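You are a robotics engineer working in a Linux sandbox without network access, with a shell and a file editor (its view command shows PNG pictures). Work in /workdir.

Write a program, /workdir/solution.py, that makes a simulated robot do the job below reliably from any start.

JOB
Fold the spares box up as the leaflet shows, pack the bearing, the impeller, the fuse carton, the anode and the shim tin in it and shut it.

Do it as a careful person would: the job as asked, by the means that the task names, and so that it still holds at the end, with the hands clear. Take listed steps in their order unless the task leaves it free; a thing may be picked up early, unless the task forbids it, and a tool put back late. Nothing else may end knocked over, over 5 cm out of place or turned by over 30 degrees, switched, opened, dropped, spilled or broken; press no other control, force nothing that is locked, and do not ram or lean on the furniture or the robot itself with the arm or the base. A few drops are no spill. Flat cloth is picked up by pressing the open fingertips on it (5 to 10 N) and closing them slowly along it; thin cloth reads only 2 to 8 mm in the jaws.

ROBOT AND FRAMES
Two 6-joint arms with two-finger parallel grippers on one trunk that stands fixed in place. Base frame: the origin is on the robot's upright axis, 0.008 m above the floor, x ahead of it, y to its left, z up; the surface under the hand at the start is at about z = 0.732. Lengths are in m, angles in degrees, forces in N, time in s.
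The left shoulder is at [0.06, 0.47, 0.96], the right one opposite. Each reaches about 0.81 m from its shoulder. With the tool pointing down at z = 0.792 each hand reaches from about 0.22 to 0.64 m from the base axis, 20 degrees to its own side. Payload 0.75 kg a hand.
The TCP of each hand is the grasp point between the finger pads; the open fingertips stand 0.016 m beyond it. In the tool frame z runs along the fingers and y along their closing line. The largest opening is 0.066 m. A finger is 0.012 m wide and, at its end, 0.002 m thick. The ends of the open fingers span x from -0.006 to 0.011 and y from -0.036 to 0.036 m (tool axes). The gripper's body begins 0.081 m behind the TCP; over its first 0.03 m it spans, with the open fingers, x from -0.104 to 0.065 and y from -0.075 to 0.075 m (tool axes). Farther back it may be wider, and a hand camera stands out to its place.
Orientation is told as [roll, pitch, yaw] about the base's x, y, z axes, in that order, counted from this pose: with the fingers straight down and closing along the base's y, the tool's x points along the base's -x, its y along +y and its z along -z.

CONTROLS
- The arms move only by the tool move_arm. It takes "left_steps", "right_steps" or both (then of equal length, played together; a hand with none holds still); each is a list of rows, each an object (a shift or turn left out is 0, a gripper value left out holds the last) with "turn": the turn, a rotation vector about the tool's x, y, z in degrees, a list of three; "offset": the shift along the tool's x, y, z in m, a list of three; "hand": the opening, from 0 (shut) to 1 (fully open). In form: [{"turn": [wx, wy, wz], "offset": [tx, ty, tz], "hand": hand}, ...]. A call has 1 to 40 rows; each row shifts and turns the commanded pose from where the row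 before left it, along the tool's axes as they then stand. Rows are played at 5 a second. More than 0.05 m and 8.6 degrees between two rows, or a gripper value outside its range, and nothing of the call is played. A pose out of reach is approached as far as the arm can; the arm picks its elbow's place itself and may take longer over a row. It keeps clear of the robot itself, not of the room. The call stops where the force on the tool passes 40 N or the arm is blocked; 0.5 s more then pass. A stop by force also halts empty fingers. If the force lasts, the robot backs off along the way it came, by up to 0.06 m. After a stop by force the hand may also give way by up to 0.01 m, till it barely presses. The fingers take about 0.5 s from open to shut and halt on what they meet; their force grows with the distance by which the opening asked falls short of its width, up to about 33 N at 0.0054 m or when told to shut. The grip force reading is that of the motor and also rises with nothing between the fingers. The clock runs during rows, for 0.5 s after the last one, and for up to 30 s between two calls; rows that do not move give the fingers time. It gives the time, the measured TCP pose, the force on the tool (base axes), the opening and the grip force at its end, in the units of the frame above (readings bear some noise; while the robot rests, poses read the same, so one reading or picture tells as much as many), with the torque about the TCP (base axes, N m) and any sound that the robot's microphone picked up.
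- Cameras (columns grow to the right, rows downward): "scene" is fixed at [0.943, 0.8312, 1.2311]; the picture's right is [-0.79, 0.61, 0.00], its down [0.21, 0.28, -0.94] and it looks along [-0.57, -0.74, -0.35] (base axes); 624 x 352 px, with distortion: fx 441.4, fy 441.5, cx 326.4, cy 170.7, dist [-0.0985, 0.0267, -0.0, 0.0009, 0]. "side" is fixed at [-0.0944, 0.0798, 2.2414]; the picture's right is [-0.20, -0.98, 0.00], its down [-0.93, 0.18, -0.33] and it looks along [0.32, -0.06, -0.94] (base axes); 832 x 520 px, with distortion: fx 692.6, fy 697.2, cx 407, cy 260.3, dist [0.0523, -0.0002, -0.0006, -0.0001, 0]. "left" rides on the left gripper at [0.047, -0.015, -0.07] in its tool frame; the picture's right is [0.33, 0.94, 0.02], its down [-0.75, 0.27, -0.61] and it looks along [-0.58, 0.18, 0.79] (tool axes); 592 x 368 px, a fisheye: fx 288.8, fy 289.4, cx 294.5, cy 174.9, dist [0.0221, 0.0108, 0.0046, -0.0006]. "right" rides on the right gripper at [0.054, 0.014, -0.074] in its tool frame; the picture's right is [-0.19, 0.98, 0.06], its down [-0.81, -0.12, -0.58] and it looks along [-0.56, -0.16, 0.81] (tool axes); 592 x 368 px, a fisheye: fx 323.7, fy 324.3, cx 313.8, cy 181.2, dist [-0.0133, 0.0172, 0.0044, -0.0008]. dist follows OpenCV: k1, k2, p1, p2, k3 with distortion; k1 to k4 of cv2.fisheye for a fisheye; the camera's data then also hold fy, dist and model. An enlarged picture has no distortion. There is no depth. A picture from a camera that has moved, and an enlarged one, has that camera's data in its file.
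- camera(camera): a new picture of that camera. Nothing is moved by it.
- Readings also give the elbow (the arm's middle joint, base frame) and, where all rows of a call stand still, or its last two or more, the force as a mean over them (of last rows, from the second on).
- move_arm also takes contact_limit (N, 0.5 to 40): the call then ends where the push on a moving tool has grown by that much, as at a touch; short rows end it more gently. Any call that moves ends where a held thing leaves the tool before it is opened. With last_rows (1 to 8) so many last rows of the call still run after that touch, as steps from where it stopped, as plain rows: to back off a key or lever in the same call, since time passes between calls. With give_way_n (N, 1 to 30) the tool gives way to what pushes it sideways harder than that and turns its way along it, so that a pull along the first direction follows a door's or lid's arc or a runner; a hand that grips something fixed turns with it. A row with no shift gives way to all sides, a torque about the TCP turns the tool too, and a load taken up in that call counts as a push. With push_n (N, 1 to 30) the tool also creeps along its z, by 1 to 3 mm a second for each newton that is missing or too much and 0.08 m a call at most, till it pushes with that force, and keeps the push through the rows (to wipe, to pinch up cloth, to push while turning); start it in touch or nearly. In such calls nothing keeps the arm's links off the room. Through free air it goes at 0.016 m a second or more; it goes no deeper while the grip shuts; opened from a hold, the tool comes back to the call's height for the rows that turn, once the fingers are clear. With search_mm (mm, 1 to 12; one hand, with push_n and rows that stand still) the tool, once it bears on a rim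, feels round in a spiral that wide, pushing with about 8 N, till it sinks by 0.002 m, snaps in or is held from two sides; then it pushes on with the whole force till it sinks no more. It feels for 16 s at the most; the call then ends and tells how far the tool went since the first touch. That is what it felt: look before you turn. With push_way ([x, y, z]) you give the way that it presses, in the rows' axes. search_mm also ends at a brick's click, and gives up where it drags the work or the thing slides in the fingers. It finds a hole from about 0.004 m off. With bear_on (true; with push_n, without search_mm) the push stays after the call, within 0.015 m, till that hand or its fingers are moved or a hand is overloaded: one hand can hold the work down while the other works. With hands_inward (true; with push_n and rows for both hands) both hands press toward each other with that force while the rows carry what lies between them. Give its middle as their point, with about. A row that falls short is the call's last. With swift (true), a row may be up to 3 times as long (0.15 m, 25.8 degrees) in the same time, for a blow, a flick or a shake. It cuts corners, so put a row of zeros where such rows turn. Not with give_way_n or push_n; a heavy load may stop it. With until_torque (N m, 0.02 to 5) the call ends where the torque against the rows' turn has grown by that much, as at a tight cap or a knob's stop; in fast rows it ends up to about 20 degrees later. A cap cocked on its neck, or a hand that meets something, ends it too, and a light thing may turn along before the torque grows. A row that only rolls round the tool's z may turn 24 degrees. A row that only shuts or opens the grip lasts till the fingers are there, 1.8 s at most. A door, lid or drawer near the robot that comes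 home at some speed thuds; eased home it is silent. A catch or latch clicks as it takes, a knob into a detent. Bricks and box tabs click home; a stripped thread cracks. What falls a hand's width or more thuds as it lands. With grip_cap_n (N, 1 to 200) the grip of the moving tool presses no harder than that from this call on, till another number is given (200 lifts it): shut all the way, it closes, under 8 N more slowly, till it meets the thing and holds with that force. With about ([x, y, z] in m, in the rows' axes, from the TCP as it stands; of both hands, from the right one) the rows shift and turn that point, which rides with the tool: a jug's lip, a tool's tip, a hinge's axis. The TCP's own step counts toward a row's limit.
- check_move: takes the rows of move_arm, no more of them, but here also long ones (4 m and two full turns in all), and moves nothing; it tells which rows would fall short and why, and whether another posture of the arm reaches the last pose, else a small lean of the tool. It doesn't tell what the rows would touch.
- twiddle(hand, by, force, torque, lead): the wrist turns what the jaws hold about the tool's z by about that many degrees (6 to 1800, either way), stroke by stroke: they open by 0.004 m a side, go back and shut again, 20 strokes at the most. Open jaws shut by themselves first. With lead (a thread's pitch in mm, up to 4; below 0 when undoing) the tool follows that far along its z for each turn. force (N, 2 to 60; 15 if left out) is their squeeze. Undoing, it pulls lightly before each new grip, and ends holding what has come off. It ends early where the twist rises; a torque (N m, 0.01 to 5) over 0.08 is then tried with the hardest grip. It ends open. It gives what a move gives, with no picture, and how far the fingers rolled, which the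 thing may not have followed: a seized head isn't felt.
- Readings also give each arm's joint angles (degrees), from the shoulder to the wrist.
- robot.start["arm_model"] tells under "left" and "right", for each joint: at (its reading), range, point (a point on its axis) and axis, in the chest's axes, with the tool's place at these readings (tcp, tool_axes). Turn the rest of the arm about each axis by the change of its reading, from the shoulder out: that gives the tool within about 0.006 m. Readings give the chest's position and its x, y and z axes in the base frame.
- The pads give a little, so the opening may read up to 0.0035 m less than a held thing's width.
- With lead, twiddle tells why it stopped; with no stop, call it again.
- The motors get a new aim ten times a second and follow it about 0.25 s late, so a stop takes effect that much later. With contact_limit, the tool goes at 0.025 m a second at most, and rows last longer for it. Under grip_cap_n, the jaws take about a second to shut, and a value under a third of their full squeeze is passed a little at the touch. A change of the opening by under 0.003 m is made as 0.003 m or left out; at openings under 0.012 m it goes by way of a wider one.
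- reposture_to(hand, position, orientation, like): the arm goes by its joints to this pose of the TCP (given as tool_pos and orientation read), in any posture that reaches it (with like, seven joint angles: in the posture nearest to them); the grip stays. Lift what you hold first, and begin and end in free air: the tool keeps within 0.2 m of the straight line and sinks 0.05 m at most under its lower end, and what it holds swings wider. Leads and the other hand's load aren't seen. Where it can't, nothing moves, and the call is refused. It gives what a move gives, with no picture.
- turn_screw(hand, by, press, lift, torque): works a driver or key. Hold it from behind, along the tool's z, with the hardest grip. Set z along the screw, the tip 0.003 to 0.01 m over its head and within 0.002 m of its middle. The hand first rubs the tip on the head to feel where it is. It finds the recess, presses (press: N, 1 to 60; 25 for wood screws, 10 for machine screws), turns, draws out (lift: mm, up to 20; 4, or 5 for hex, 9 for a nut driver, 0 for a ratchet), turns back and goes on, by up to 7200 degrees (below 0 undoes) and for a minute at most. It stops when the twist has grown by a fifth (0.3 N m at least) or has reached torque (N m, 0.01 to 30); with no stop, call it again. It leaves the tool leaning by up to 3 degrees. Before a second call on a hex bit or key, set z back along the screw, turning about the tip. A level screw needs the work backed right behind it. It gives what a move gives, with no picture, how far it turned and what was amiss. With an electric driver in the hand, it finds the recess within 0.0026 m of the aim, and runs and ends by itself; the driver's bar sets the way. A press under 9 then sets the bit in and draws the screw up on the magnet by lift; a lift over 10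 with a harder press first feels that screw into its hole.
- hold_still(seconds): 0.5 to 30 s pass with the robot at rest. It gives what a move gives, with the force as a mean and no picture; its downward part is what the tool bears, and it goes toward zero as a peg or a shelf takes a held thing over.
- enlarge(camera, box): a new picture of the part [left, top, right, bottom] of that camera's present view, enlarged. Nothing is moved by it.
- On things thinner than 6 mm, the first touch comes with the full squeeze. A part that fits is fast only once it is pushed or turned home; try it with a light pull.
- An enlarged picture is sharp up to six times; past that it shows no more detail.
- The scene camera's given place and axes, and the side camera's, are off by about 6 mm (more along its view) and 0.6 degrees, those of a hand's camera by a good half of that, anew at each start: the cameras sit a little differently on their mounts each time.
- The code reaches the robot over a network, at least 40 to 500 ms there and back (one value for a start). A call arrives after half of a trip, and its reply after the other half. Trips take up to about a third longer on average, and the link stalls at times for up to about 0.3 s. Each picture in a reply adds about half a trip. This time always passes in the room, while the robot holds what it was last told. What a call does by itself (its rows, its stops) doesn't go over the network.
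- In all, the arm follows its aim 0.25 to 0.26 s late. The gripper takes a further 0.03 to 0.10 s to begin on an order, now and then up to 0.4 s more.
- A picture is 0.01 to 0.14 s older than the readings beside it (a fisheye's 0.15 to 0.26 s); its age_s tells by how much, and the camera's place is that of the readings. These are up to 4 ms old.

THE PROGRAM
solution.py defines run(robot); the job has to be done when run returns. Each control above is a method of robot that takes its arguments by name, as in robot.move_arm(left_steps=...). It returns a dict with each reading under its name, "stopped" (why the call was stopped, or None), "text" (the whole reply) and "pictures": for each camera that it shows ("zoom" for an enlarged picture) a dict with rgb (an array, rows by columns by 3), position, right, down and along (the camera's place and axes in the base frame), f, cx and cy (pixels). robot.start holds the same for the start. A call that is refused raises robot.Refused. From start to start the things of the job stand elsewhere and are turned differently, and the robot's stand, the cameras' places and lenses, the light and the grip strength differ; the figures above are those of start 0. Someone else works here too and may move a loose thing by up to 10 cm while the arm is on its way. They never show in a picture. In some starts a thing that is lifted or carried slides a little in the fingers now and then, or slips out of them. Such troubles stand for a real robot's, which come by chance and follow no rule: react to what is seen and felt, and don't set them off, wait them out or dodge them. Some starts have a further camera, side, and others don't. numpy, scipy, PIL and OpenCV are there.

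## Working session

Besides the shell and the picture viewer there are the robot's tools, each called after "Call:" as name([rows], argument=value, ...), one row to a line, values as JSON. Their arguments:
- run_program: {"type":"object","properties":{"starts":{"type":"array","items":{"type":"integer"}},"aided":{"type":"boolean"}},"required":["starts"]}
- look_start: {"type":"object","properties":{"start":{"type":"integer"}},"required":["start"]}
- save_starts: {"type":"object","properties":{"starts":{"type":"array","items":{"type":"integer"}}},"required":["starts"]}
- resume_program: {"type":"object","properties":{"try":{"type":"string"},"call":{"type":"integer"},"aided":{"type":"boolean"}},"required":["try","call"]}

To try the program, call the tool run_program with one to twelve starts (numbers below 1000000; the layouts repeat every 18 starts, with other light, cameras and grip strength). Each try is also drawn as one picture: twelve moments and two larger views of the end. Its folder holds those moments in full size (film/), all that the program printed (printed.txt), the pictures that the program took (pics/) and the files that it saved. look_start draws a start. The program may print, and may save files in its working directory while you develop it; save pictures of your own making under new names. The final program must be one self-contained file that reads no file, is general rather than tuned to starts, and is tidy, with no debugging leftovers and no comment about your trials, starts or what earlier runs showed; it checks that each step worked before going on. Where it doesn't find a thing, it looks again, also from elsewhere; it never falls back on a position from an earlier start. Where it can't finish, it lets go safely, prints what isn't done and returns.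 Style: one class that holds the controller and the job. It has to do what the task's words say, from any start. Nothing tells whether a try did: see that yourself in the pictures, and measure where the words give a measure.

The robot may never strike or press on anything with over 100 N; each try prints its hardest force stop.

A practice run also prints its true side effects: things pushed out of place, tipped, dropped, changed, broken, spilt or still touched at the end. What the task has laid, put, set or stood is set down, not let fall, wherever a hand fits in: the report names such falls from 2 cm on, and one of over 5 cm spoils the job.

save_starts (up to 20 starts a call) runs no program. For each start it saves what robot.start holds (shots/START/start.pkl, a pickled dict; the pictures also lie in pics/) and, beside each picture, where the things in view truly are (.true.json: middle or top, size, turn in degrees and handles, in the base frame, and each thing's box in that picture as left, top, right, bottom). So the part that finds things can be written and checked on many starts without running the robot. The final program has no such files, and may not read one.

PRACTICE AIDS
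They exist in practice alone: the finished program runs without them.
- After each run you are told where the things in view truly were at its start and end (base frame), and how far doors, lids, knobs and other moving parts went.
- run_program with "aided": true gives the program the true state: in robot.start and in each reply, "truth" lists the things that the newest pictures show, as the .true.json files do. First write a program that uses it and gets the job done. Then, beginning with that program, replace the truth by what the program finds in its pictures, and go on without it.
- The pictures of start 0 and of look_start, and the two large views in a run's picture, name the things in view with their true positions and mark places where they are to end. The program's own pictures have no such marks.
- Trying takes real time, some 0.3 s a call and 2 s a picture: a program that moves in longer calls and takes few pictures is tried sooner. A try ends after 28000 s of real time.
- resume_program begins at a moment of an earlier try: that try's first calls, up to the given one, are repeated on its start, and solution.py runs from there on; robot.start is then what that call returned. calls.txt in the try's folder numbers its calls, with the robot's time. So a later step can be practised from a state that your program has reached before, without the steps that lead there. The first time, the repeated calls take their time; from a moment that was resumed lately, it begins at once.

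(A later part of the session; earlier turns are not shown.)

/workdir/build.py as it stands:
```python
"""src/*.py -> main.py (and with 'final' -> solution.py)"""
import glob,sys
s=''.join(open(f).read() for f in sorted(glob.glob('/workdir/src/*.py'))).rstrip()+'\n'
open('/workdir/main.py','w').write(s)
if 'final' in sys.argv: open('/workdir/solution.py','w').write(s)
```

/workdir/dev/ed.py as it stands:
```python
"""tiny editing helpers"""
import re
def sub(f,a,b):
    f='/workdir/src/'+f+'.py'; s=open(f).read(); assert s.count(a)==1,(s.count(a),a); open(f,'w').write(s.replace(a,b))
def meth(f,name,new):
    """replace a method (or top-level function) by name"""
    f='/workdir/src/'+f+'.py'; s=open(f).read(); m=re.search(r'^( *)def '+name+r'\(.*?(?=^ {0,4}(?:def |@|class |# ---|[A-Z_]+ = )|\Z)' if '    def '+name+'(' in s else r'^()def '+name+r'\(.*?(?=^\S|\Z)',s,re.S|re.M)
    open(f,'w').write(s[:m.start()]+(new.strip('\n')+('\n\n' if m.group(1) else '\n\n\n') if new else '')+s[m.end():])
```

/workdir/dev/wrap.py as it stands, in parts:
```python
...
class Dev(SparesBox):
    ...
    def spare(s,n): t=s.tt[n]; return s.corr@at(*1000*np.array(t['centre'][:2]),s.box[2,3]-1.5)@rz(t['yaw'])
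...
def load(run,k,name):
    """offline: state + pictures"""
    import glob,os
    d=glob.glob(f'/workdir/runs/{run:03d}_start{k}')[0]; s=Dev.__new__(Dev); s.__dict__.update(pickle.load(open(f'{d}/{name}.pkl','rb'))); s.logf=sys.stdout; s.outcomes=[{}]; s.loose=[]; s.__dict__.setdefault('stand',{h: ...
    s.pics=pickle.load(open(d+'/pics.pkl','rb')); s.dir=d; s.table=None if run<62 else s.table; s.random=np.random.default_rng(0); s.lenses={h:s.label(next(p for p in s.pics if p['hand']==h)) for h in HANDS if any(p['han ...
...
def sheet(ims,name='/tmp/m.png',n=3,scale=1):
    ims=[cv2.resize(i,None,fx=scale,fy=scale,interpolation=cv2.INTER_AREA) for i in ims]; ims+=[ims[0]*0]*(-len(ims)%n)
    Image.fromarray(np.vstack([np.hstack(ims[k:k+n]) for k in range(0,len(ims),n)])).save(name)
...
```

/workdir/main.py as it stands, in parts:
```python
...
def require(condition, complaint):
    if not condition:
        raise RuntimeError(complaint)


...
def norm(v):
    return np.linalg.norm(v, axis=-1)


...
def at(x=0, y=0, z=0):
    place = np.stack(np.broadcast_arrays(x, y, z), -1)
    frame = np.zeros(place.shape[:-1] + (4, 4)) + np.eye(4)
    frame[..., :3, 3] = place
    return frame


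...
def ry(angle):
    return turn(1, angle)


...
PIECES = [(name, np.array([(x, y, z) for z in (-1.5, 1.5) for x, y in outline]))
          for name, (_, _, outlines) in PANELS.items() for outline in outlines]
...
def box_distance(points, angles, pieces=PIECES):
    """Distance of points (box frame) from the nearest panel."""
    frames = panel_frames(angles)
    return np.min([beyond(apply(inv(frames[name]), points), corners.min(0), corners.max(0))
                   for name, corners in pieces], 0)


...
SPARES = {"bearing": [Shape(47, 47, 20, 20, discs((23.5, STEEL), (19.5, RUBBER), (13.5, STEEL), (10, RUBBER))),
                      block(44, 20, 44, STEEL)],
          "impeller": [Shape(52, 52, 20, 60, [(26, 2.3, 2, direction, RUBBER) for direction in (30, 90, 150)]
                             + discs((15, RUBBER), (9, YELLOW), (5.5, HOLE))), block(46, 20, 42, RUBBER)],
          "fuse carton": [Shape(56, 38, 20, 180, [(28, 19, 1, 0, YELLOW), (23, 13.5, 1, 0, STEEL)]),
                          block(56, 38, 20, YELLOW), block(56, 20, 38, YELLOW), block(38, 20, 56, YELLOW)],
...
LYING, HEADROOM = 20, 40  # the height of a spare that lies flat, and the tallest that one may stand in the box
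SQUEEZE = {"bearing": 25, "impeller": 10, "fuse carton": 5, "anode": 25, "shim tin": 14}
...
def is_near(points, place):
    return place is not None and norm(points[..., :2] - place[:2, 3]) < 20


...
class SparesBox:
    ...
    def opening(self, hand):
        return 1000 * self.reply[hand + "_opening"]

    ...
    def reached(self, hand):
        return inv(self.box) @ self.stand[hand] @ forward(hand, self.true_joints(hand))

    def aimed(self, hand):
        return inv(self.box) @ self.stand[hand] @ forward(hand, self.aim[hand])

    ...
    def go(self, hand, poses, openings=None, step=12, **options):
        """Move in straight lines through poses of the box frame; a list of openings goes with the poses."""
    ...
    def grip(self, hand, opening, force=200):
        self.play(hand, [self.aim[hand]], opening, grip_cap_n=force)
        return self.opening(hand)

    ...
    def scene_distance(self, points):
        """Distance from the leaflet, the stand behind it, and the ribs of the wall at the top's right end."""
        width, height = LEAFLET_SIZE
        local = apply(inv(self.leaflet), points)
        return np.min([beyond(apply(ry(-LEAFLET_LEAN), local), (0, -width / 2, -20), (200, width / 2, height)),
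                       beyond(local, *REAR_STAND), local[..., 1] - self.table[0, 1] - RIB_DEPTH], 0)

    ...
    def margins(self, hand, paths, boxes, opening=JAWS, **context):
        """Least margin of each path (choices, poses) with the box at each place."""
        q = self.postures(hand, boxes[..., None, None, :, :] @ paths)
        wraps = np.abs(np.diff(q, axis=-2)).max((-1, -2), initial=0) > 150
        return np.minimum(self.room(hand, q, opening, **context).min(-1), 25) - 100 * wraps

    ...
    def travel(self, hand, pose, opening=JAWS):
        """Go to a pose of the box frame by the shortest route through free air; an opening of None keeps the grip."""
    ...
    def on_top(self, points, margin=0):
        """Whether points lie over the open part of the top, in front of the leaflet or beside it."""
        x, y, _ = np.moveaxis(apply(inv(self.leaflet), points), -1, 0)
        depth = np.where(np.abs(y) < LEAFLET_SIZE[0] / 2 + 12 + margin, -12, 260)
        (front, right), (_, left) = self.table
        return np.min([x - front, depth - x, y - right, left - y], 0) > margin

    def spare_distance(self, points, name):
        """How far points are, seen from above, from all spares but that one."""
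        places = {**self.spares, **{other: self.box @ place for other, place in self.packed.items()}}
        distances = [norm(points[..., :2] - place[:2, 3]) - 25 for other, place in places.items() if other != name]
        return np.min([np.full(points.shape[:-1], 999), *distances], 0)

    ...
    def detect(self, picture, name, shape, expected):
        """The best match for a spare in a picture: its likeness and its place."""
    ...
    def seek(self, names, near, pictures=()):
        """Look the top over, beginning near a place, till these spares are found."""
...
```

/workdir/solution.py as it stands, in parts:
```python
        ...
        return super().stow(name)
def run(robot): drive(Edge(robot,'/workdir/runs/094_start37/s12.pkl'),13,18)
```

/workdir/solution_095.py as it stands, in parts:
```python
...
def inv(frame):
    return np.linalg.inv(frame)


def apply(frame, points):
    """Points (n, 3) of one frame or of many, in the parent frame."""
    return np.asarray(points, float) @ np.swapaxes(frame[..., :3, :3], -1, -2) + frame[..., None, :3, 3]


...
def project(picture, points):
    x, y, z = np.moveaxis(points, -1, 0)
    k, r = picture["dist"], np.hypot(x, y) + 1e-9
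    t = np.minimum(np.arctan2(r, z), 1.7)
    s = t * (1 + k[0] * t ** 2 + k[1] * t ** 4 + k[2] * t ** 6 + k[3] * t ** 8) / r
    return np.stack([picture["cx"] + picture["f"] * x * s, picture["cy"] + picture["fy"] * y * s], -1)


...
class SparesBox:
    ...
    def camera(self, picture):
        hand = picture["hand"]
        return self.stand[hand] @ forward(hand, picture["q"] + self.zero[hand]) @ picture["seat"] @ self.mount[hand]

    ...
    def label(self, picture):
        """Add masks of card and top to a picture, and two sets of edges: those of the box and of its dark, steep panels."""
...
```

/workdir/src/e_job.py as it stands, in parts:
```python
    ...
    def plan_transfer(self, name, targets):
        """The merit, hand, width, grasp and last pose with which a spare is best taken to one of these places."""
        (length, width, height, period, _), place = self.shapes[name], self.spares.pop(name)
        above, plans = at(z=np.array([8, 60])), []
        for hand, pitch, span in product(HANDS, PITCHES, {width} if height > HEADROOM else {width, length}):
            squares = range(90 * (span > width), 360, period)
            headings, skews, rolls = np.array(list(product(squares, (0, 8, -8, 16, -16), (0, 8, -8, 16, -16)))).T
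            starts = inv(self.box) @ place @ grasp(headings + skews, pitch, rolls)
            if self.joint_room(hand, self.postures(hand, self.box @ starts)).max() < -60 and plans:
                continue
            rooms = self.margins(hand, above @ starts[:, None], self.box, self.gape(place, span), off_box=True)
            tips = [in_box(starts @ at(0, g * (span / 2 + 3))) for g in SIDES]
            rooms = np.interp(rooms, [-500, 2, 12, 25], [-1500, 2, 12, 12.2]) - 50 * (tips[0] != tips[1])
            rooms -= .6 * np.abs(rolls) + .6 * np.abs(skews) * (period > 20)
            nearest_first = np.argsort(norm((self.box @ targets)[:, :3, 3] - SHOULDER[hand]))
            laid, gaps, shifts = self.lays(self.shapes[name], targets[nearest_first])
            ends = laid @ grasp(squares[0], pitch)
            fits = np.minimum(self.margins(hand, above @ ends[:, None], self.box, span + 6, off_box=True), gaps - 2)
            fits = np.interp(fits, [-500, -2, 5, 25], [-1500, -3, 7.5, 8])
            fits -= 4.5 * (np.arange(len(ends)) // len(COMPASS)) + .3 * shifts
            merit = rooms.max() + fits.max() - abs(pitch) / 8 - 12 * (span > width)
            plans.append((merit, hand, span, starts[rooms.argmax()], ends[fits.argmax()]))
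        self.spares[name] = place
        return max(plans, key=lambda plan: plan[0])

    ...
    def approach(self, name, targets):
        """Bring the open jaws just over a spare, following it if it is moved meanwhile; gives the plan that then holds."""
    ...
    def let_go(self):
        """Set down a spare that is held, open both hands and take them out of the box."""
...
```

```bash
cd /workdir && grep -v "DET imp\|DET shim" runs/098_start37/log.txt | cut -c1-160 | head -50;  cat > /tmp/v.py <<'E'
import sys; sys.path.insert(0,'/workdir/dev')
from wrap import *
s=load(98,37,'end'); last=None
for p in s.pics:
    t=p['tt']['bearing']; k=(t['centre'],t['yaw'],t['tilt'])
    if k!=last: print(p['n'],k)
    last=k
E
python3 /tmp/v.py
```

```text
UPEND bearing 12.467431586673001
441 r upend/travel [  48 -228   53] w66 N0 P-2  @-4,4,-3,1
442 r stow/upend [  49 -227    5] w66 N0 P-0  @-4,4,-3,1
443 r upend/grip [  51 -227    5] w46 N23 P-1  @-4,4,-3,1
444 r stow/upend [  56 -233   18] w46 N23 P0  @-4,4,-3,1
445 r upend/grip [  56 -233   18] w66 N0 P-1  @-4,4,-3,1
446 r stow/upend [  24 -215   86] w66 N0 P3  @-4,4,-3,1
447 l park/travel [-73 500 275] w66 N0 P7  @-4,4,-3,1
448 r view/travel [  38 -225  228] w66 N0 P4  @-4,4,-3,1
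DET bearing/0 z325 0.21 [ 80. 217.] pic449
DET bearing/1 z325 0.88 [ 1. -1.] pic449
SEEK True 1 ['impeller', 'fuse carton', 'anode', 'shim tin', 'bearing']
STANDS bearing [0.458, -0.301, 0.755] 90 (44, 20, 44)
450 r approach/travel [  63 -212   86] w66 N0 P-1  @-4,4,-3,1
DET bearing/0 z173 0.32 [-18.  13.] pic451
DET bearing/1 z173 0.69 [ 6. -3.] pic451
452 r transfer/approach [  66 -209   54] w46 N0 P0  @-4,4,-3,1
DET bearing/0 z141 0.24 [ 9. -7.] pic453
DET bearing/1 z141 0.67 [ 5. -3.] pic453
454 r transfer/topple [  34 -190   34] w46 N0 P3  @-4,4,-3,1
455 r topple/rise [  33 -188   75] w46 N0 P-0  @-4,4,-3,1
456 r approach/travel [  33 -188   86] w66 N0 P2  @-4,4,-3,1
DET bearing/0 z173 0.23 [180.  45.] pic457
DET bearing/1 z173 0.71 [ 3. -2.] pic457
458 r approach/travel [  48 -198   86] w66 N0 P1  @-4,4,-3,1
DET bearing/0 z173 0.32 [-11.  14.] pic459
DET bearing/1 z173 0.71 [ 5. -2.] pic459
460 r transfer/approach [  49 -198   54] w46 N0 P-2  @-4,4,-3,1
DET bearing/0 z140 0.20 [ 7. -3.] pic461
DET bearing/1 z140 0.66 [ 4. -1.] pic461
FAIL 13 the bearing still stands on its edge
463 r let_go/rise [  50 -197   77] w46 N0 P2  @-4,4,-3,1
464 r view/travel [ 39  39 216] w66 N0 P-1  @-4,4,-3,1
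466 r view/travel [-94  40 173] w66 N0 P4  @-4,4,-3,1
468 r view/travel [  5 -85 169] w66 N0 P4  @-4,4,-3,1
469 LOOK q0.96 1s [-1  0  0] 
470 r approach/travel [  50 -196   85] w66 N0 P-3  @-4,4,-3,1
DET bearing/0 z172 0.31 [-11.  13.] pic471
DET bearing/1 z172 0.70 [ 5. -2.] pic471
472 r transfer/approach [  48 -197   53] w46 N0 P1  @-4,4,-3,1
DET bearing/0 z139 0.20 [ 8. -4.] pic473
DET bearing/1 z139 0.66 [ 5. -2.] pic473
474 r transfer/topple [  22 -172   33] w46 N1 P3  @-4,4,-3,1
475 r topple/rise [  22 -172   75] w46 N0 P-1  @-4,4,-3,1
476 r approach/travel [  22 -172   87] w66 N0 P2  @-4,4,-3,1
DET bearing/0 z173 0.23 [197.  52.] pic477
DET bearing/1 z173 0.70 [ 4. -2.] pic477
478 r approach/travel [  34 -185   85] w66 N0 P1  @-4,4,-3,1
DET bearing/0 z172 0.29 [-11.  12.] pic479
DET bearing/1 z172 0.70 [ 5. -2.] pic479
449 ([0.458, -0.301, 0.755], 65.0, 90)
457 ([0.442, -0.289, 0.755], 58.0, 90)
477 ([0.426, -0.275, 0.755], 53.0, 90)
497 ([0.443, -0.291, 0.755], 45.0, 90)
517 ([0.43, -0.273, 0.755], 38.0, 90)
537 ([0.442, -0.292, 0.755], 31.0, 90)
```

```bash
cd /workdir && grep -n "    def " src/e_job.py | awk '{print $3}' | tr '\n' ' '; grep -n "def set_aside" -A22 src/e_job.py; cat > /tmp/e.py <<'E'
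import sys; sys.path.insert(0,'/workdir/dev')
from ed import *
meth('e_job','topple','''
    def leaning(self, hand, name, start):
        """A grasp tilted about the closing line, in the nearest place that has room for that."""
        shifts = np.mgrid[-150:151:15, -150:151:15].reshape(2, -1)
        ends = (at(*shifts, 2)[:, None] @ start @ at(z=7) @ ry([-45, 45]) @ at(z=-7)).reshape(-1, 4, 4)
        middles = (self.box @ ends)[:, :3, 3]
        room = np.min([box_distance(ends[:, :3, 3], self.angles, PIECES[1:]), self.scene_distance(middles),
                       self.spare_distance(middles, name), 50 * self.on_top(middles, 50)], 0) - 38
        room = np.minimum(room, self.margins(hand, at(z=np.array([0, 72])) @ ends[:, None], self.box, off_box=True))
        return ends[(room - norm((ends - start)[:, :3, 3]) / 20).argmax()]
''')
meth('e_job','transfer','''
    def pick_and_place(self, hand, name, span, start, end):
        start = at(*(self.aimed(hand) - self.reached(hand))[:2, 3]) @ start
        self.spares.pop(name, None)
        try:
            self.go(hand, start)
            self.go(hand, at(z=np.clip((start - self.reached(hand))[2, 3], -8, 0)) @ start)
            width = self.grip(hand, 0, SQUEEZE[name])
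            require(span - 16 < width < span + 9, f"the {name} is not in the jaws")
            self.load = name
            self.go(hand, at(z=32) @ start)
            self.travel(hand, at(z=72) @ end, None)
            self.go(hand, [at(z=12) @ end, at(z=-2) @ end])
            require(self.opening(hand) > width - 12, f"the {name} has slipped out")
        except RuntimeError:
            self.upset.add(name)
            self.let_go()
            self.seek([name], self.box @ self.aimed(hand))
            raise
        self.load, self.spares[name] = None, at(*(self.box @ end @ at(z=7))[:2, 3], self.box[2, 3])
        self.grip(hand, self.opening(hand) + 9)
        self.go(hand, [end @ at(z=12), at(z=65) @ end], step=20)

    def transfer(self, name, targets):
        """Take a spare to one of these places of the box frame; gives the hand that did it."""
        hand, span, start, end = self.approach(name, targets)
        if self.shapes[name].height > HEADROOM:  # it has landed on its edge; set down leaning, it sinks onto its face
            start = at(z=self.shapes[name].height / 2 - 12) @ start
            self.spares.pop(name, None)
            self.pick_and_place(hand, name, span, start, self.leaning(hand, name, start))
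            self.shapes[name] = SPARES[name][0]
            hand, span, start, end = self.approach(name, targets)
            require(self.shapes[name].height <= HEADROOM, f"the {name} still stands on its edge")
        self.pick_and_place(hand, name, span, start, end)
        return hand
''')
sub('e_job','{width} if height > HEADROOM','{length} if height > HEADROOM')
E
python3 /tmp/e.py; python3 build.py
```

```text
gaps(self, passing_gaps(self, overlaps(self, off_leaflet(self, route(self, stroke_costs(self, place_costs(self, best_place(self, set_aside(self, make_room(self, begin(self, fetch_blank(self): drag(self, carry(self, hold(self, take_wall(self, take_sheet(self, feel_height(self, load_offset(self, lift_edge(self, prise(self, fold_side(self, fold_ear(self, raise_front_wall(self): roll_front_wall(self): latch_tabs(self, rock_wall(self, seat_tabs(self): lock_front_wall(self): raise_back_wall(self): open_lid(self): look_at_lid(self, fold_wing(self, fold_flap(self): lid_gap(self, bars_lid(self, lays(self, gape(self, plan_transfer(self, lookout(self, follow(self, approach(self, topple(self, transfer(self, stow(self, take_stock(self, pack(self, shut(self): tip_lid(self): tuck_flap(self): let_go(self): steps(self): both(task, attempt(self, report(self, work(self): 61:    def set_aside(self, name, box):
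62-        """Move a spare to where the box does not meet it on its way to that place."""
63-        spots = self.leaflet @ at(*np.mgrid[-320:220:20, -460:560:20].reshape(2, -1), -1.5)
64-        places = spots[:, :3, 3]
65-        others = [norm(places - place[:3, 3]) - 15 for other, place in self.spares.items() if other != name]
66-        room = np.min([self.gaps(self.box, places), self.passing_gaps(box, places), self.scene_distance(places), *others], 0)
67-        reach = norm((places - SHOULDER[LEFT if self.spares[name][1, 3] > 0 else RIGHT])[:, :2])
68-        merits = (np.interp(room, [-200, 60, 150], [-200, 60, 90])
69-                  - np.interp(reach, [200, 290, 470, 620, 680], [99, 0, 0, 25, 99])
70-                  - 999 * (~self.on_top(places, 55) | (places[:, 0] < 250)))
71-        self.transfer(name, inv(self.box) @ spots[np.argsort(-merits)[:3]])
72-
73-    def make_room(self, stage, gap=35):
74-        """Shift the box to where the strokes of a stage can be made, `gap` from the spares, or move those out of its way."""
75-        moved = []
76-        for _ in range(4):
77-            box, cost = self.best_place(stage, gap)
78-            if cost > 500 and stage != "lid" and not moved:
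79-                spares, self.spares = self.spares, {}
80-                goal, goal_cost = self.best_place(stage, gap)
81-                self.spares, goal = spares, self.box if goal is None else goal
82-                if goal_cost < cost - 350:
83-                    self.let_go()
```

Call:
resume_program(try="094_start37", call=440, aided=true)

```text
start 37: the program ran to its end; ended at 2036 s after 215 calls; force stops 0; side effects: none; picture: runs/099_start37/film.png
truly, at the start (base frame, m): spares box middle [0.324, -0.109, 0.733], turned 26.0 degrees; bearing middle [0.451, -0.32, 0.742], turned -23.0 degrees; spares box inside top [0.323, -0.107, 0.735], turned 26.0 degrees; impeller middle [0.601, -0.328, 0.742], turned 121.0 degrees; fuse carton middle [0.415, 0.225, 0.742], turned -125.0 degrees; anode middle [0.569, 0.244, 0.741], turned 123.0 degrees; shim tin middle [0.487, -0.412, 0.742], turned -52.0 degrees; spares box right back ear middle [0.387, 0.039, 0.733], turned to 0.0 degrees (shut 90.0, open 0.0); spares box back wall middle [0.278, -0.013, 0.733], turned to -0.0 degrees (shut 90.0, open 0.0); spares box right lid wing middle [0.333, 0.129, 0.733], turned to 0.0 degrees (shut 90.0, open 0.0); spares box right side middle [0.433, -0.056, 0.733], turned to 0.0 degrees (shut 90.0, open 0.0); spares box lid middle [0.234, 0.078, 0.733], turned to -0.0 degrees (shut 90.0, open 0.0); spares box inner wall middle [0.394, -0.254, 0.733], turned to -0.0 degrees (shut 90.0, open 0.0); spares box wall top middle [0.382, -0.23, 0.733], turned to -0.0 degrees (shut 90.0, open 0.0); spares box front wall middle [0.37, -0.205, 0.733], turned to -0.0 degrees (shut 90.0, open 0.0); spares box left back ear middle [0.169, -0.066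, 0.733], turned to 0.0 degrees (shut 90.0, open 0.0)
truly, at the end (base frame, m): spares box middle [0.388, -0.092, 0.733], turned 3.0 degrees; bearing middle [0.335, -0.131, 0.745], turned 83.0 degrees; spares box inside top [0.387, -0.091, 0.735], turned 3.0 degrees; impeller middle [0.333, -0.059, 0.745], turned 108.0 degrees; fuse carton middle [0.486, 0.444, 0.76], turned 89.0 degrees; anode middle [0.569, 0.244, 0.741], turned 123.0 degrees; shim tin middle [0.487, -0.412, 0.742], turned -52.0 degrees; spares box lid flap middle [0.375, 0.155, 0.87], turned to 49.9 degrees (shut 90.0, open 0.0); spares box wall top middle [0.391, -0.171, 0.782], turned to 85.2 degrees (shut 90.0, open 0.0); spares box left front ear middle [0.324, -0.174, 0.758], turned to 89.6 degrees (shut 90.0, open 0.0); spares box front wall middle [0.392, -0.174, 0.758], turned to 89.4 degrees (shut 90.0, open 0.0); spares box inner wall middle [0.391, -0.167, 0.759], turned to 93.9 degrees (shut 90.0, open 0.0); spares box right lid wing middle [0.469, 0.088, 0.823], turned to 95.8 degrees (shut 90.0, open 0.0); spares box lid middle [0.378, 0.091, 0.806], turned to -0.5 degrees (shut 90.0, open 0.0); spares box left side middle [0.291, -0.097, 0.758], turned to 90.1 degrees (shut 90.0, open 0.0); knurled nut middle [0.881, 0.321, 0.739], turned -103.0 degrees
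truly, parts that move: spares box right back ear turns from 90 (shut) to 0 (open) degrees: 0 at the start, 0 to 97.2 on the way, 97.2 at the end; spares box back wall turns from 90 (shut) to 0 (open) degrees: -0 at the start, -0 to 35.9 on the way, 35.7 at the end; spares box right lid wing turns from 90 (shut) to 0 (open) degrees: 0 at the start, 0 to 95.9 on the way, 95.8 at the end; spares box right side turns from 90 (shut) to 0 (open) degrees: 0 at the start, 0 to 90.7 on the way, 90.7 at the end; spares box lid turns from 90 (shut) to 0 (open) degrees: -0 at the start, -0.5 to -0 on the way, -0.5 at the end; spares box inner wall turns from 90 (shut) to 0 (open) degrees: -0 at the start, -0 to 94 on the way, 93.9 at the end; spares box wall top turns from 90 (shut) to 0 (open) degrees: -0 at the start, -0 to 85.2 on the way, 85.2 at the end; spares box front wall turns from 90 (shut) to 0 (open) degrees: -0 at the start, -0 to 89.4 on the way, 89.4 at the end
15 the fuse carton does not stay in sight
15 the fuse carton does not stay in sight
15 the fuse carton does not stay in sight
15 the fuse carton does not stay in sight
15 the fuse carton does not stay in sight
gave up
```

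```bash
cd /workdir && grep "UPEND\|STANDS\|FAIL\|MARK\|/grip" runs/099_start37/log.txt | cut -c1-130; awk '/STANDS impeller/{f=1} /MARK s14/{f=0} f' runs/099_start37/log.txt | grep "DET imp" | head -20;  awk '/UPEND fuse/{f=1} f' runs/099_start37/log.txt | cut -c1-130 | head -40; cat > /tmp/v.py <<'E'
import sys; sys.path.insert(0,'/workdir/dev')
from wrap import *
s=load(99,37,'end'); P=[p for p in s.pics if p['tt']['fuse carton']['tilt']>45]
sheet([p['rgb'] for p in P[:4]],n=2,scale=.8)
E
python3 /tmp/v.py
```

```text
UPEND bearing 12.467431586673001
443 r upend/grip [  51 -228    4] w46 N23 P-0  @-4,4,-3,1
445 r upend/grip [  57 -232   20] w66 N0 P1  @-4,4,-3,1
STANDS bearing [0.458, -0.299, 0.755] 90 (44, 20, 44)
457 r pick_and_place/grip [  58 -211   12] w46 N22 P1  @-4,4,-3,1
461 r pick_and_place/grip [  54 -223   16] w55 N0 P1  @-4,4,-3,1
469 r pick_and_place/grip [  69 -229    4] w46 N22 P0  @-4,4,-3,1
473 r pick_and_place/grip [-51 -33   5] w55 N0 P3  @-4,3,-3,1
MARK s13 480 t=1462 real=81
487 r pick_and_place/grip [ 209 -240    4] w51 N9 P-1  @-4,4,-3,1
491 r pick_and_place/grip [ -29 -180    3] w60 N0 P1  @-4,4,-3,1
UPEND impeller 12.887431586672847
503 r upend/grip [ -24 -179    5] w51 N8 P2  @-4,4,-3,1
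505 r upend/grip [ -30 -175   19] w66 N0 P1  @-4,4,-3,1
STANDS impeller [0.369, -0.27, 0.754] 90 (46, 20, 42)
515 r pick_and_place/grip [ -25 -174   13] w51 N8 P2  @-4,4,-3,1
519 r pick_and_place/grip [ -32 -173   16] w60 N0 P3  @-4,4,-3,1
529 r pick_and_place/grip [ -17 -180    2] w51 N8 P1  @-4,4,-3,1
533 r pick_and_place/grip [-50  34   5] w60 N0 P1  @-4,5,-3,1
MARK s14 540 t=1629 real=210
548 l pick_and_place/grip [ 51 313   3] w37 N6 P-1  @-3,5,-3,1
552 l pick_and_place/grip [120 531   2] w46 N0 P-1  @-3,5,-3,1
UPEND fuse carton 16.967431586672774
558 l upend/grip [124 536   5] w37 N4 P-1  @-3,5,-3,1
560 l upend/grip [122 529  23] w66 N0 P0  @-3,5,-3,1
STANDS fuse carton [0.486, 0.444, 0.76] 90 (38, 20, 56)
FAIL 15 the fuse carton does not stay in sight
FAIL 15 the fuse carton does not stay in sight
FAIL 15 the fuse carton does not stay in sight
FAIL 15 the fuse carton does not stay in sight
FAIL 15 the fuse carton does not stay in sight
MARK end 655 t=2032 real=503
DET impeller/0 z173 0.35 [-0. -2.] pic510
DET impeller/1 z173 0.70 [ 0. -0.] pic510
DET impeller/0 z138 0.26 [-2.  3.] pic512
DET impeller/1 z138 0.64 [ 0. -1.] pic512
DET impeller/0 z175 0.77 [-2.  0.] pic522
DET impeller/1 z175 0.54 [ 4. -2.] pic522
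DET impeller/0 z174 0.78 [-1.  0.] pic524
DET impeller/1 z174 0.53 [4. 3.] pic524
DET impeller/0 z117 0.79 [-1. -0.] pic526
DET impeller/1 z117 0.51 [11.  6.] pic526
DET impeller/0 z274 0.80 [1. 3.] pic536
DET impeller/1 z274 0.46 [-0. -3.] pic536
DET impeller/0 z280 0.70 [ 0. -1.] pic538
DET impeller/1 z280 0.62 [1. 5.] pic538
DET impeller/0 z243 0.77 [ 3. -0.] pic540
DET impeller/1 z243 0.49 [-7.  1.] pic540
UPEND fuse carton 16.967431586672774
556 l upend/travel [121 537  53] w66 N0 P-0  @-3,5,-3,1
557 l stow/upend [122 537   6] w66 N0 P3  @-3,5,-3,1
558 l upend/grip [124 536   5] w37 N4 P-1  @-3,5,-3,1
559 l stow/upend [122 529  24] w37 N5 P0  @-3,5,-3,1
560 l upend/grip [122 529  23] w66 N0 P0  @-3,5,-3,1
561 l stow/upend [122 564  90] w66 N0 P1  @-3,5,-3,1
562 l view/travel [102 514 176] w66 N0 P2  @-3,5,-3,1
DET fuse carton/0 z270 0.37 [-198.  -82.] pic563
DET fuse carton/1 z270 0.39 [-3.  7.] pic563
DET fuse carton/2 z270 0.65 [3. 9.] pic563
DET fuse carton/3 z270 0.91 [2. 4.] pic563
SEEK True 1 ['anode', 'shim tin', 'fuse carton']
STANDS fuse carton [0.486, 0.444, 0.76] 90 (38, 20, 56)
564 l approach/travel [120 507  87] w66 N0 P-0  @-3,5,-3,1
565 l approach/travel [121 508  82] w66 N0 P3  @-3,5,-3,1
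DET fuse carton/0 z140 0.24 [ 26. -31.] pic566
DET fuse carton/1 z140 0.58 [25.  3.] pic566
DET fuse carton/2 z140 0.49 [7. 8.] pic566
DET fuse carton/3 z140 0.55 [1. 2.] pic566
567 l approach/travel [145 519  82] w66 N0 P0  @-3,5,-3,1
DET fuse carton/0 z140 0.43 [ -6. 355.] pic568
DET fuse carton/1 z140 0.58 [16. 38.] pic568
DET fuse carton/2 z140 0.80 [ 7. 16.] pic568
DET fuse carton/3 z140 0.82 [1. 2.] pic568
569 l approach/travel [119 507  82] w66 N0 P1  @-3,5,-3,1
DET fuse carton/0 z140 0.21 [ 24. -34.] pic570
DET fuse carton/1 z140 0.59 [24.  1.] pic570
DET fuse carton/2 z140 0.53 [7. 0.] pic570
DET fuse carton/3 z140 0.56 [-1.  2.] pic570
571 l approach/travel [144 515  82] w66 N0 P-1  @-3,5,-3,1
DET fuse carton/0 z140 0.32 [ -8. 136.] pic572
DET fuse carton/1 z140 0.56 [18. 34.] pic572
DET fuse carton/2 z140 0.75 [ 8. 16.] pic572
DET fuse carton/3 z140 0.76 [0. 1.] pic572
573 l approach/travel [122 506  82] w66 N0 P1  @-3,5,-3,1
DET fuse carton/0 z140 0.22 [ 25. -33.] pic574
DET fuse carton/1 z140 0.48 [35.  5.] pic574
DET fuse carton/2 z140 0.52 [8. 1.] pic574
DET fuse carton/3 z140 0.56 [-0.  3.] pic574
```

View /tmp/m.png

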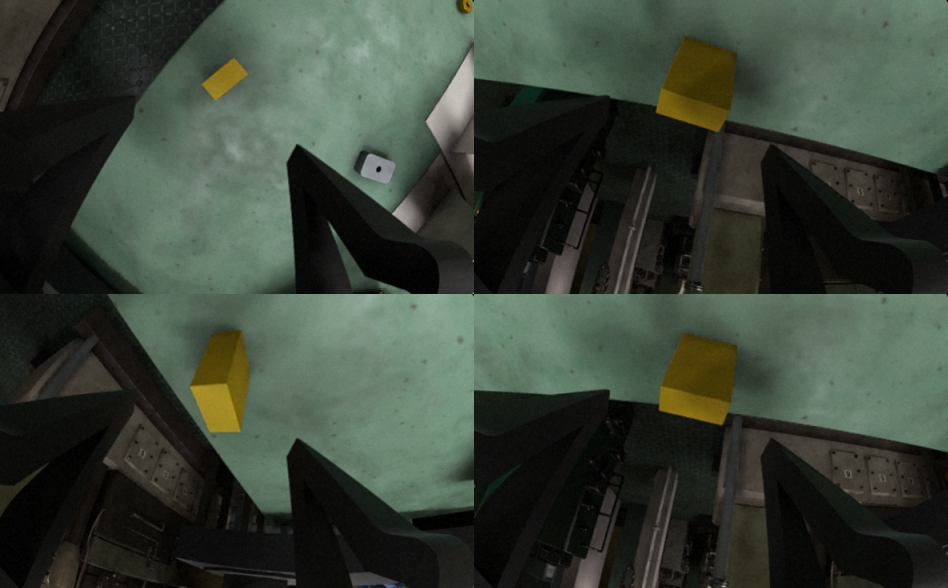

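```bash
cd /workdir && cat > /tmp/e.py <<'E'
import sys; sys.path.insert(0,'/workdir/dev')
from ed import *
meth('d_look','spot','''
    def spot(self, pictures, name, expected=None):
        """Note where a spare is and how it lies, if a picture shows it; where it is expected, a weaker likeness will do."""
        finds = []
        for picture, shape in product(pictures, SPARES[name] if name in self.upset else SPARES[name][:1]):
            score, place = self.detect(picture, name, shape, expected)
            near = is_near(place[:3, 3], expected)
            if score + .24 * near > .62:
                unchanged = shape == self.shapes.get(name)
                finds.append((score + (.24 + .2 * unchanged) * near - .12 * (shape.height > LYING), place, shape))
        if finds:
            _, self.spares[name], self.shapes[name] = max(finds, key=lambda find: find[0])
        return bool(finds)
''')
E
python3 /tmp/e.py; python3 build.py; sed -i "s#094_start37/s12.pkl'),13#099_start37/s14.pkl'),15#" solution.py; tail -1 solution.py
```

```text
def run(robot): drive(Edge(robot,'/workdir/runs/099_start37/s14.pkl'),15,18)
```

Call:
resume_program(try="099_start37", call=540, aided=true)

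```text
start 37: the simulator could not run this start; take another
```

```bash
cd /workdir && ls runs | tail -3; sed -n '535,545p' runs/099_start37/calls.txt; wc -l runs/099_start37/calls.txt; cp dev/edge.py solution.py; sed -i "s#094_start37/s12.pkl'),13#094_start53/s12.pkl'),13#" solution.py; tail -1 solution.py
```

```text
098_start37
099_start37
100_start37
535 1617.9 s move_arm
536 1618.2 s camera
537 1623.8 s move_arm
538 1624.2 s camera
539 1629.2 s move_arm
540 1629.5 s camera
541 1649.8 s move_arm
542 1654.7 s move_arm
543 1655.0 s camera
544 1658.1 s move_arm
545 1658.4 s camera
655 runs/099_start37/calls.txt
def run(robot): drive(Edge(robot,'/workdir/runs/094_start53/s12.pkl'),13,18)
```

Call:
resume_program(try="094_start53", call=478, aided=true)

```text
start 53: the program ran to its end; ended at 3529 s after 762 calls; force stops 1, the hardest at 40 N; side effects: sb bearing on the floor; sb bearing was dropped, not set down; bearing was let fall 70 cm into its place; picture: runs/101_start53/film.png
truly, at the start (base frame, m): spares box middle [0.376, -0.005, 0.732], turned 34.0 degrees; bearing middle [0.573, -0.204, 0.741], turned -115.0 degrees; spares box inside top [0.375, -0.004, 0.734], turned 34.0 degrees; impeller middle [0.519, -0.247, 0.741], turned 106.0 degrees; fuse carton middle [0.298, 0.371, 0.741], turned 139.0 degrees; anode middle [0.687, -0.178, 0.74], turned 86.0 degrees; shim tin middle [0.43, 0.346, 0.741], turned 0.0 degrees; spares box left front ear middle [0.337, -0.162, 0.732], turned to -0.0 degrees (shut 90.0, open 0.0); spares box back wall middle [0.316, 0.083, 0.732], turned to -0.0 degrees (shut 90.0, open 0.0); spares box lid middle [0.259, 0.166, 0.732], turned to 0.0 degrees (shut 90.0, open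 0.0); spares box left side middle [0.276, -0.073, 0.732], turned to 0.0 degrees (shut 90.0, open 0.0); spares box right lid wing middle [0.349, 0.231, 0.732], turned to 0.0 degrees (shut 90.0, open 0.0); spares box right back ear middle [0.416, 0.15, 0.732], turned to 0.0 degrees (shut 90.0, open 0.0); spares box front wall middle [0.436, -0.093, 0.732], turned to -0.0 degrees (shut 90.0, open 0.0); spares box wall top middle [0.452, -0.116, 0.732], turned to -0.0 degrees (shut 90.0, open 0.0); spares box inner wall middle [0.467, -0.139, 0.732], turned to -0.0 degrees (shut 90.0, open 0.0)
truly, at the end (base frame, m): spares box middle [0.396, -0.039, 0.732], turned 1.0 degrees; bearing middle [0.347, -0.386, 0.014], turned -39.0 degrees; spares box inside top [0.396, -0.037, 0.734], turned 1.0 degrees; impeller middle [0.519, -0.247, 0.741], turned 106.0 degrees; fuse carton middle [0.298, 0.371, 0.741], turned 139.0 degrees; anode middle [0.687, -0.178, 0.74], turned 86.0 degrees; shim tin middle [0.43, 0.346, 0.741], turned 0.0 degrees; knurled nut middle [0.694, 0.614, 0.738], turned -13.0 degrees; spares box wall top middle [0.398, -0.118, 0.782], turned to 86.2 degrees (shut 90.0, open 0.0); spares box left front ear middle [0.331, -0.119, 0.756], turned to 89.6 degrees (shut 90.0, open 0.0); spares box front wall middle [0.398, -0.121, 0.757], turned to 89.4 degrees (shut 90.0, open 0.0); spares box inner wall middle [0.398, -0.114, 0.758], turned to 93.0 degrees (shut 90.0, open 0.0); spares box lid flap middle [0.39, 0.207, 0.872], turned to 49.9 degrees (shut 90.0, open 0.0); knurled nut middle [0.742, 0.555, 0.738], turned -35.0 degrees; spares box right front ear middle [0.465, -0.116, 0.756], turned to 89.6 degrees (shut 90.0, open 0.0)
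truly, parts that move: spares box left front ear turns from 90 (shut) to 0 (open) degrees: -0 at the start, -28.6 to 172 on the way, 89.6 at the end; spares box back wall turns from 90 (shut) to 0 (open) degrees: -0 at the start, -0.2 to 90.9 on the way, 36.3 at the end; spares box lid turns from 90 (shut) to 0 (open) degrees: 0 at the start, -1.8 to 12.9 on the way, -0.2 at the end; spares box left side turns from 90 (shut) to 0 (open) degrees: 0 at the start, 0 to 147.2 on the way, 90.9 at the end; spares box right lid wing turns from 90 (shut) to 0 (open) degrees: 0 at the start, -0.1 to 172 on the way, 91.9 at the end; spares box right back ear turns from 90 (shut) to 0 (open) degrees: 0 at the start, -8.1 to 172 on the way, 100.6 at the end; spares box front wall turns from 90 (shut) to 0 (open) degrees: -0 at the start, -0.1 to 91.4 on the way, 89.4 at the end; spares box wall top turns from 90 (shut) to 0 (open) degrees: -0 at the start, -0 to 97.6 on the way, 86.2 at the end
13 the bearing is not to be seen
13 the bearing is not to be seen
13 the bearing is not to be seen
13 the bearing is not to be seen
13 the bearing is not to be seen
gave up
```

```bash
cd /workdir; cut -c1-150 runs/101_start53/log.txt | grep -v "DET imp\|DET an" | head -44; grep -n "stopped\|force" runs/101_start53/log.txt | cut -c1-260 | head -5; grep "DET bearing" runs/101_start53/log.txt | tail -n +8 | sort -k4 | tail -8; ls runs/100_start37
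```

```text
479 l park/travel [-82 437 276] w66 N0 P3  @0,-5,-2,-1
480 r travel/anchor [ 2 67 79] w0 N0 P0  @0,-5,-2,-1
481 r approach/travel [ 159 -182   78] w66 N0 P-2  @0,-5,-2,-1
DET bearing/0 z173 0.59 [ 0. -0.] pic482
483 r transfer/approach [ 174 -169   28] w66 N0 P1  @0,-5,-2,-1
DET bearing/0 z123 0.64 [-2.  0.] pic484
485 r transfer/pick_and_place [ 175 -164    4] w66 N0 P5  @0,-5,-2,-1
486 r transfer/pick_and_place [ 176 -164    3] w66 N0 P2  @0,-5,-2,-1
487 r pick_and_place/grip [ 177 -163    3] w46 N27 P-0  @0,-5,-2,-1
488 r transfer/pick_and_place [ 174 -164   30] w46 N27 P-6  @0,-5,-2,-1
489 r pick_and_place/travel [ -40 -325   76] w46 N27 P4  @0,-5,-2,-1
490 r transfer/pick_and_place [ -38 -324    1] w46 N27 P-2  @0,-5,-2,-1
491 r pick_and_place/grip [ -38 -324    0] w55 N0 P-3  @0,-5,-2,-1 heard: thud
492 r transfer/pick_and_place [ -39 -325   69] w55 N0 P4  @0,-5,-2,-1
493 r view/travel [  69 -241  220] w66 N0 P4  @0,-5,-2,-1
DET bearing/0 z320 0.18 [-185.  187.] pic494
495 r view/travel [ 187 -309  216] w66 N0 P-2  @0,-5,-2,-1
DET bearing/0 z310 0.20 [306. 291.] pic496
497 r view/travel [ 124 -295  216] w66 N0 P1  @0,-5,-2,-1
DET bearing/0 z314 0.28 [-269.  163.] pic498
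499 r view/travel [-31 -51 203] w66 N0 P4  @0,-5,-2,-1
DET bearing/0 z302 0.27 [-157.  415.] pic500
501 r view/travel [-106  -14  165] w66 N0 P6  @0,-5,-2,-1
DET bearing/0 z265 0.28 [-285.  312.] pic502
503 r view/travel [ 93 -87 166] w66 N0 P-1  @0,-5,-2,-1
DET bearing/0 z247 0.25 [104. 359.] pic504
505 r view/travel [ 210 -199  177] w66 N0 P0  @0,-5,-2,-1
DET bearing/0 z255 0.17 [294. 291.] pic506
507 r view/travel [  7  30 164] w66 N0 P3  @0,-5,-2,-1
DET bearing/0 z246 0.32 [-66. 310.] pic508
509 r travel/anchor [  3  30 161] w0 N0 P0  @0,-5,-2,-1
510 r view/travel [ 245 -245  180] w66 N0 P-3  @0,-5,-2,-1
DET bearing/0 z264 0.19 [301. 291.] pic511
512 r travel/anchor [ 246 -247  180] w0 N0 P0  @0,-5,-2,-1
513 r park/travel [-108 -363  277] w66 N0 P5  @0,-5,-2,-1
514 l view/travel [-152  142  198] w66 N0 P4  @0,-5,-2,-1
DET bearing/0 z297 0.37 [-43. 304.] pic515
516 l park/travel [-83 437 276] w66 N0 P7  @0,-5,-2,-1
517 r view/travel [ 249 -174  190] w66 N0 P-2  @0,-5,-2,-1
DET bearing/0 z255 0.18 [139. 340.] pic518
519 r view/travel [ 267 -295  168] w66 N0 P-1  @0,-5,-2,-1
DET bearing/0 z252 0.22 [302. 289.] pic520
521 r view/travel [ 305 -240  150] w66 N0 P-0  @0,-5,-2,-1
DET bearing/0 z235 0.20 [301. 294.] pic522
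DET bearing/1 z275 0.59 [-398.  613.] pic686
DET bearing/1 z252 0.59 [136. 371.] pic969
DET bearing/1 z214 0.59 [139. 368.] pic840
DET bearing/1 z276 0.60 [135. 363.] pic1080
DET bearing/1 z252 0.61 [135. 365.] pic848
DET bearing/1 z242 0.63 [135. 365.] pic819
DET bearing/1 z232 0.65 [304. 305.] pic1172
DET bearing/1 z182 0.71 [131. 375.] pic823
log.txt
pics
printed.txt
sheet.png
solution.py
```

```bash
cd /workdir && cp solution_095.py solution.py; grep -n "topped\|40 N\|locked" runs/101_start53/log.txt | cut -c1-260 | head -5; grep -v "view/travel\|DET\|park/travel\|anchor" runs/101_start53/log.txt | tail -n +12 | cut -c1-200 | head -50; cat > /tmp/v2.py <<'E'
import sys; sys.path.insert(0,'/workdir/dev')
from wrap import *
s=load(101,53,'end'); s.i=13
print('release spot on top?',s.on_top(apply(s.box,[(-38,-324,0)])),apply(inv(s.leaflet)@s.box,[(-38,-324,0)]),s.table)
ims=[]
for p in s.pics:
    if p['n'] not in(494,823,1172,686): continue
    s.label(p); s.tt=p['tt']; s.box=p['box']; s.angles=p['angles']
    s.spares={n:s.spare(n) for n in SPARES}
    sc,pl=s.detect(p,'bearing',SPARES['bearing'][1],None)
    if p['n']==494: pl=s.box@at(-38,-324,-44)
    im=p['rgb'].copy(); im[p['top']]//=2; u,v=project(p,apply(inv(s.camera(p))@pl,[(0,0,44)]))[0]; cv2.circle(im,(int(u),int(v)),20,(255,0,0),2); ims.append(im)
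sheet(ims,n=2,scale=.8)
E
python3 /tmp/v2.py; tail -5 runs/100_start37/log.txt | cut -c1-150; grep "UPEND\|STANDS\|FAIL\|MARK" runs/100_start37/log.txt
```

```text
UPEND bearing 13.967431586672888
570 r upend/travel [ -35 -321   56] w66 N0 P5  @0,-5,-2,-1
571 r stow/upend [ -34 -321    7] w66 N0 P4  @0,-5,-2,-1
572 r upend/grip [ -33 -321    7] w0 N20 P2  @0,-5,-2,-1
573 r stow/upend [ -40 -328   20] w0 N20 P-0  @0,-5,-2,-1
574 r upend/grip [ -40 -328   20] w66 N0 P-1  @0,-5,-2,-1
575 r stow/upend [ -18 -297   88] w66 N0 P1  @0,-5,-2,-1
SEEK False 34 ['impeller', 'fuse carton', 'anode', 'shim tin']
STANDS bearing [0.347, -0.386, 0.014] 90 (47, 47, 20)
SEEK False 33 ['impeller', 'fuse carton', 'anode', 'shim tin']
FAIL 13 the bearing is not to be seen
757 LOOK q0.92 1s [0 1 0] 
SEEK True 22 ['impeller', 'fuse carton', 'anode', 'shim tin', 'bearing']
820 r approach/travel [ 246 -175   77] w66 N0 P-0  @0,-6,-2,-1
822 r approach/travel [ 242 -169   83] w66 N0 P-2  @0,-6,-2,-1
824 r approach/travel [ 244 -155   77] w66 N0 P1  @0,-6,-2,-1
SEEK False 34 ['impeller', 'fuse carton', 'anode', 'shim tin']
FAIL 13 the bearing is not to be seen
910 LOOK q0.89 1s [0 0 0] 
SEEK False 35 ['impeller', 'fuse carton', 'anode', 'shim tin']
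FAIL 13 the bearing is not to be seen
1008 LOOK q0.96 1s [0 0 0] 
SEEK False 36 ['impeller', 'fuse carton', 'anode', 'shim tin']
FAIL 13 the bearing is not to be seen
1118 LOOK q0.96 1s [0 0 0] 
SEEK True 20 ['impeller', 'fuse carton', 'anode', 'shim tin', 'bearing']
1174 r approach/travel [ 323 -311   70] w66 N0 P-0  @0,-5,-2,-1
SEEK False 31 ['impeller', 'fuse carton', 'anode', 'shim tin']
FAIL 13 the bearing is not to be seen
MARK end 1240 t=3528 real=1997
release spot on top? [False] [[-372.5 -287.5    0. ]] [[-340. -550.]
 [ 195.  580.]]
DET bearing/1 z320 0.22 [88. 34.] pic494
DET bearing/1 z275 0.59 [-398.  612.] pic686
DET bearing/1 z182 0.15 [ 85. 321.] pic823
DET bearing/1 z232 0.65 [304. 305.] pic1172
646 l approach/travel [147 527  81] w66 N0 P1  @-3,5,-3,1
DET fuse carton/0 z140 0.45 [   1. -356.] pic647
DET fuse carton/1 z140 0.48 [-14. -38.] pic647
DET fuse carton/2 z140 0.73 [ -9. -16.] pic647
DET fuse carton/3 z140 0.77 [-1. -2.] pic647
UPEND fuse carton 16.967431586673
STANDS fuse carton [0.487, 0.45, 0.76] 90 (38, 20, 56)
FAIL 15 the fuse carton does not stay in sight
FAIL 15 the fuse carton does not stay in sight
FAIL 15 the fuse carton does not stay in sight
FAIL 15 the fuse carton does not stay in sight
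```

View /tmp/m.png

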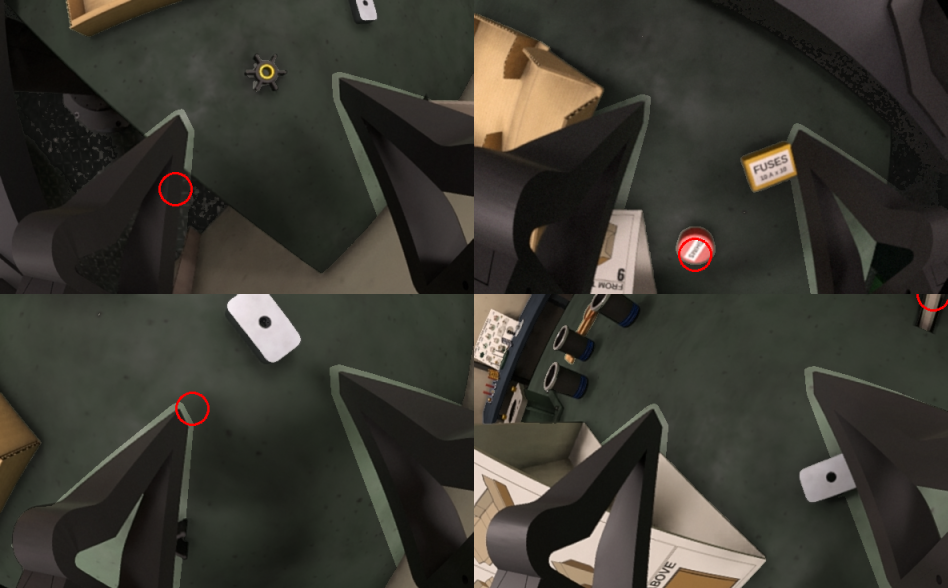

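```bash
cd /workdir && awk '/STANDS fuse/{f=1} f' runs/100_start37/log.txt | cut -c1-110 | head -34; cat runs/100_start37/printed.txt
```

```text
STANDS fuse carton [0.487, 0.45, 0.76] 90 (38, 20, 56)
564 l approach/travel [123 514  83] w66 N0 P2  @-3,5,-3,1
DET fuse carton/0 z141 0.24 [37. 27.] pic565
DET fuse carton/1 z141 0.37 [-36.  -6.] pic565
DET fuse carton/2 z141 0.38 [32. -3.] pic565
DET fuse carton/3 z141 0.41 [-9. -5.] pic565
566 l approach/travel [109 524  83] w66 N0 P3  @-3,5,-3,1
DET fuse carton/0 z141 0.19 [-14. -32.] pic567
DET fuse carton/1 z141 0.40 [-29.  12.] pic567
DET fuse carton/2 z141 0.37 [ -3. -11.] pic567
DET fuse carton/3 z141 0.58 [-3. -3.] pic567
568 l approach/travel [130 515  82] w66 N0 P-1  @-3,5,-3,1
DET fuse carton/0 z140 0.32 [-9. -6.] pic569
DET fuse carton/1 z140 0.37 [-34. -16.] pic569
DET fuse carton/2 z140 0.39 [-4.  3.] pic569
DET fuse carton/3 z140 0.50 [-6. -5.] pic569
570 l approach/travel [110 520  83] w66 N0 P3  @-3,5,-3,1
DET fuse carton/0 z142 0.19 [-15. -31.] pic571
DET fuse carton/1 z142 0.39 [-31.  11.] pic571
DET fuse carton/2 z142 0.38 [-6.  4.] pic571
DET fuse carton/3 z142 0.55 [-4. -2.] pic571
572 l approach/travel [133 516  82] w66 N0 P-0  @-3,5,-3,1
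DET fuse carton/0 z141 0.30 [-7. -6.] pic573
DET fuse carton/1 z141 0.36 [-33. -18.] pic573
DET fuse carton/2 z141 0.38 [ -6. -11.] pic573
DET fuse carton/3 z141 0.46 [-2. -4.] pic573
FAIL 15 the fuse carton does not stay in sight
575 r view/travel [ 52  41 210] w66 N0 P1  @-3,5,-3,1
577 r view/travel [-75 -15 187] w66 N0 P5  @-3,5,-3,1
579 r view/travel [  3 -76 162] w66 N0 P2  @-3,5,-3,1
580 LOOK q0.95 1s [-1  0  0] 
581 r park/travel [-105 -299  275] w66 N0 P5  @-3,5,-3,1
582 l approach/travel [124 513  83] w66 N0 P1  @-3,5,-3,1
DET fuse carton/0 z140 0.25 [10. -3.] pic583
15 the fuse carton does not stay in sight
15 the fuse carton does not stay in sight
15 the fuse carton does not stay in sight
15 the fuse carton does not stay in sight
```

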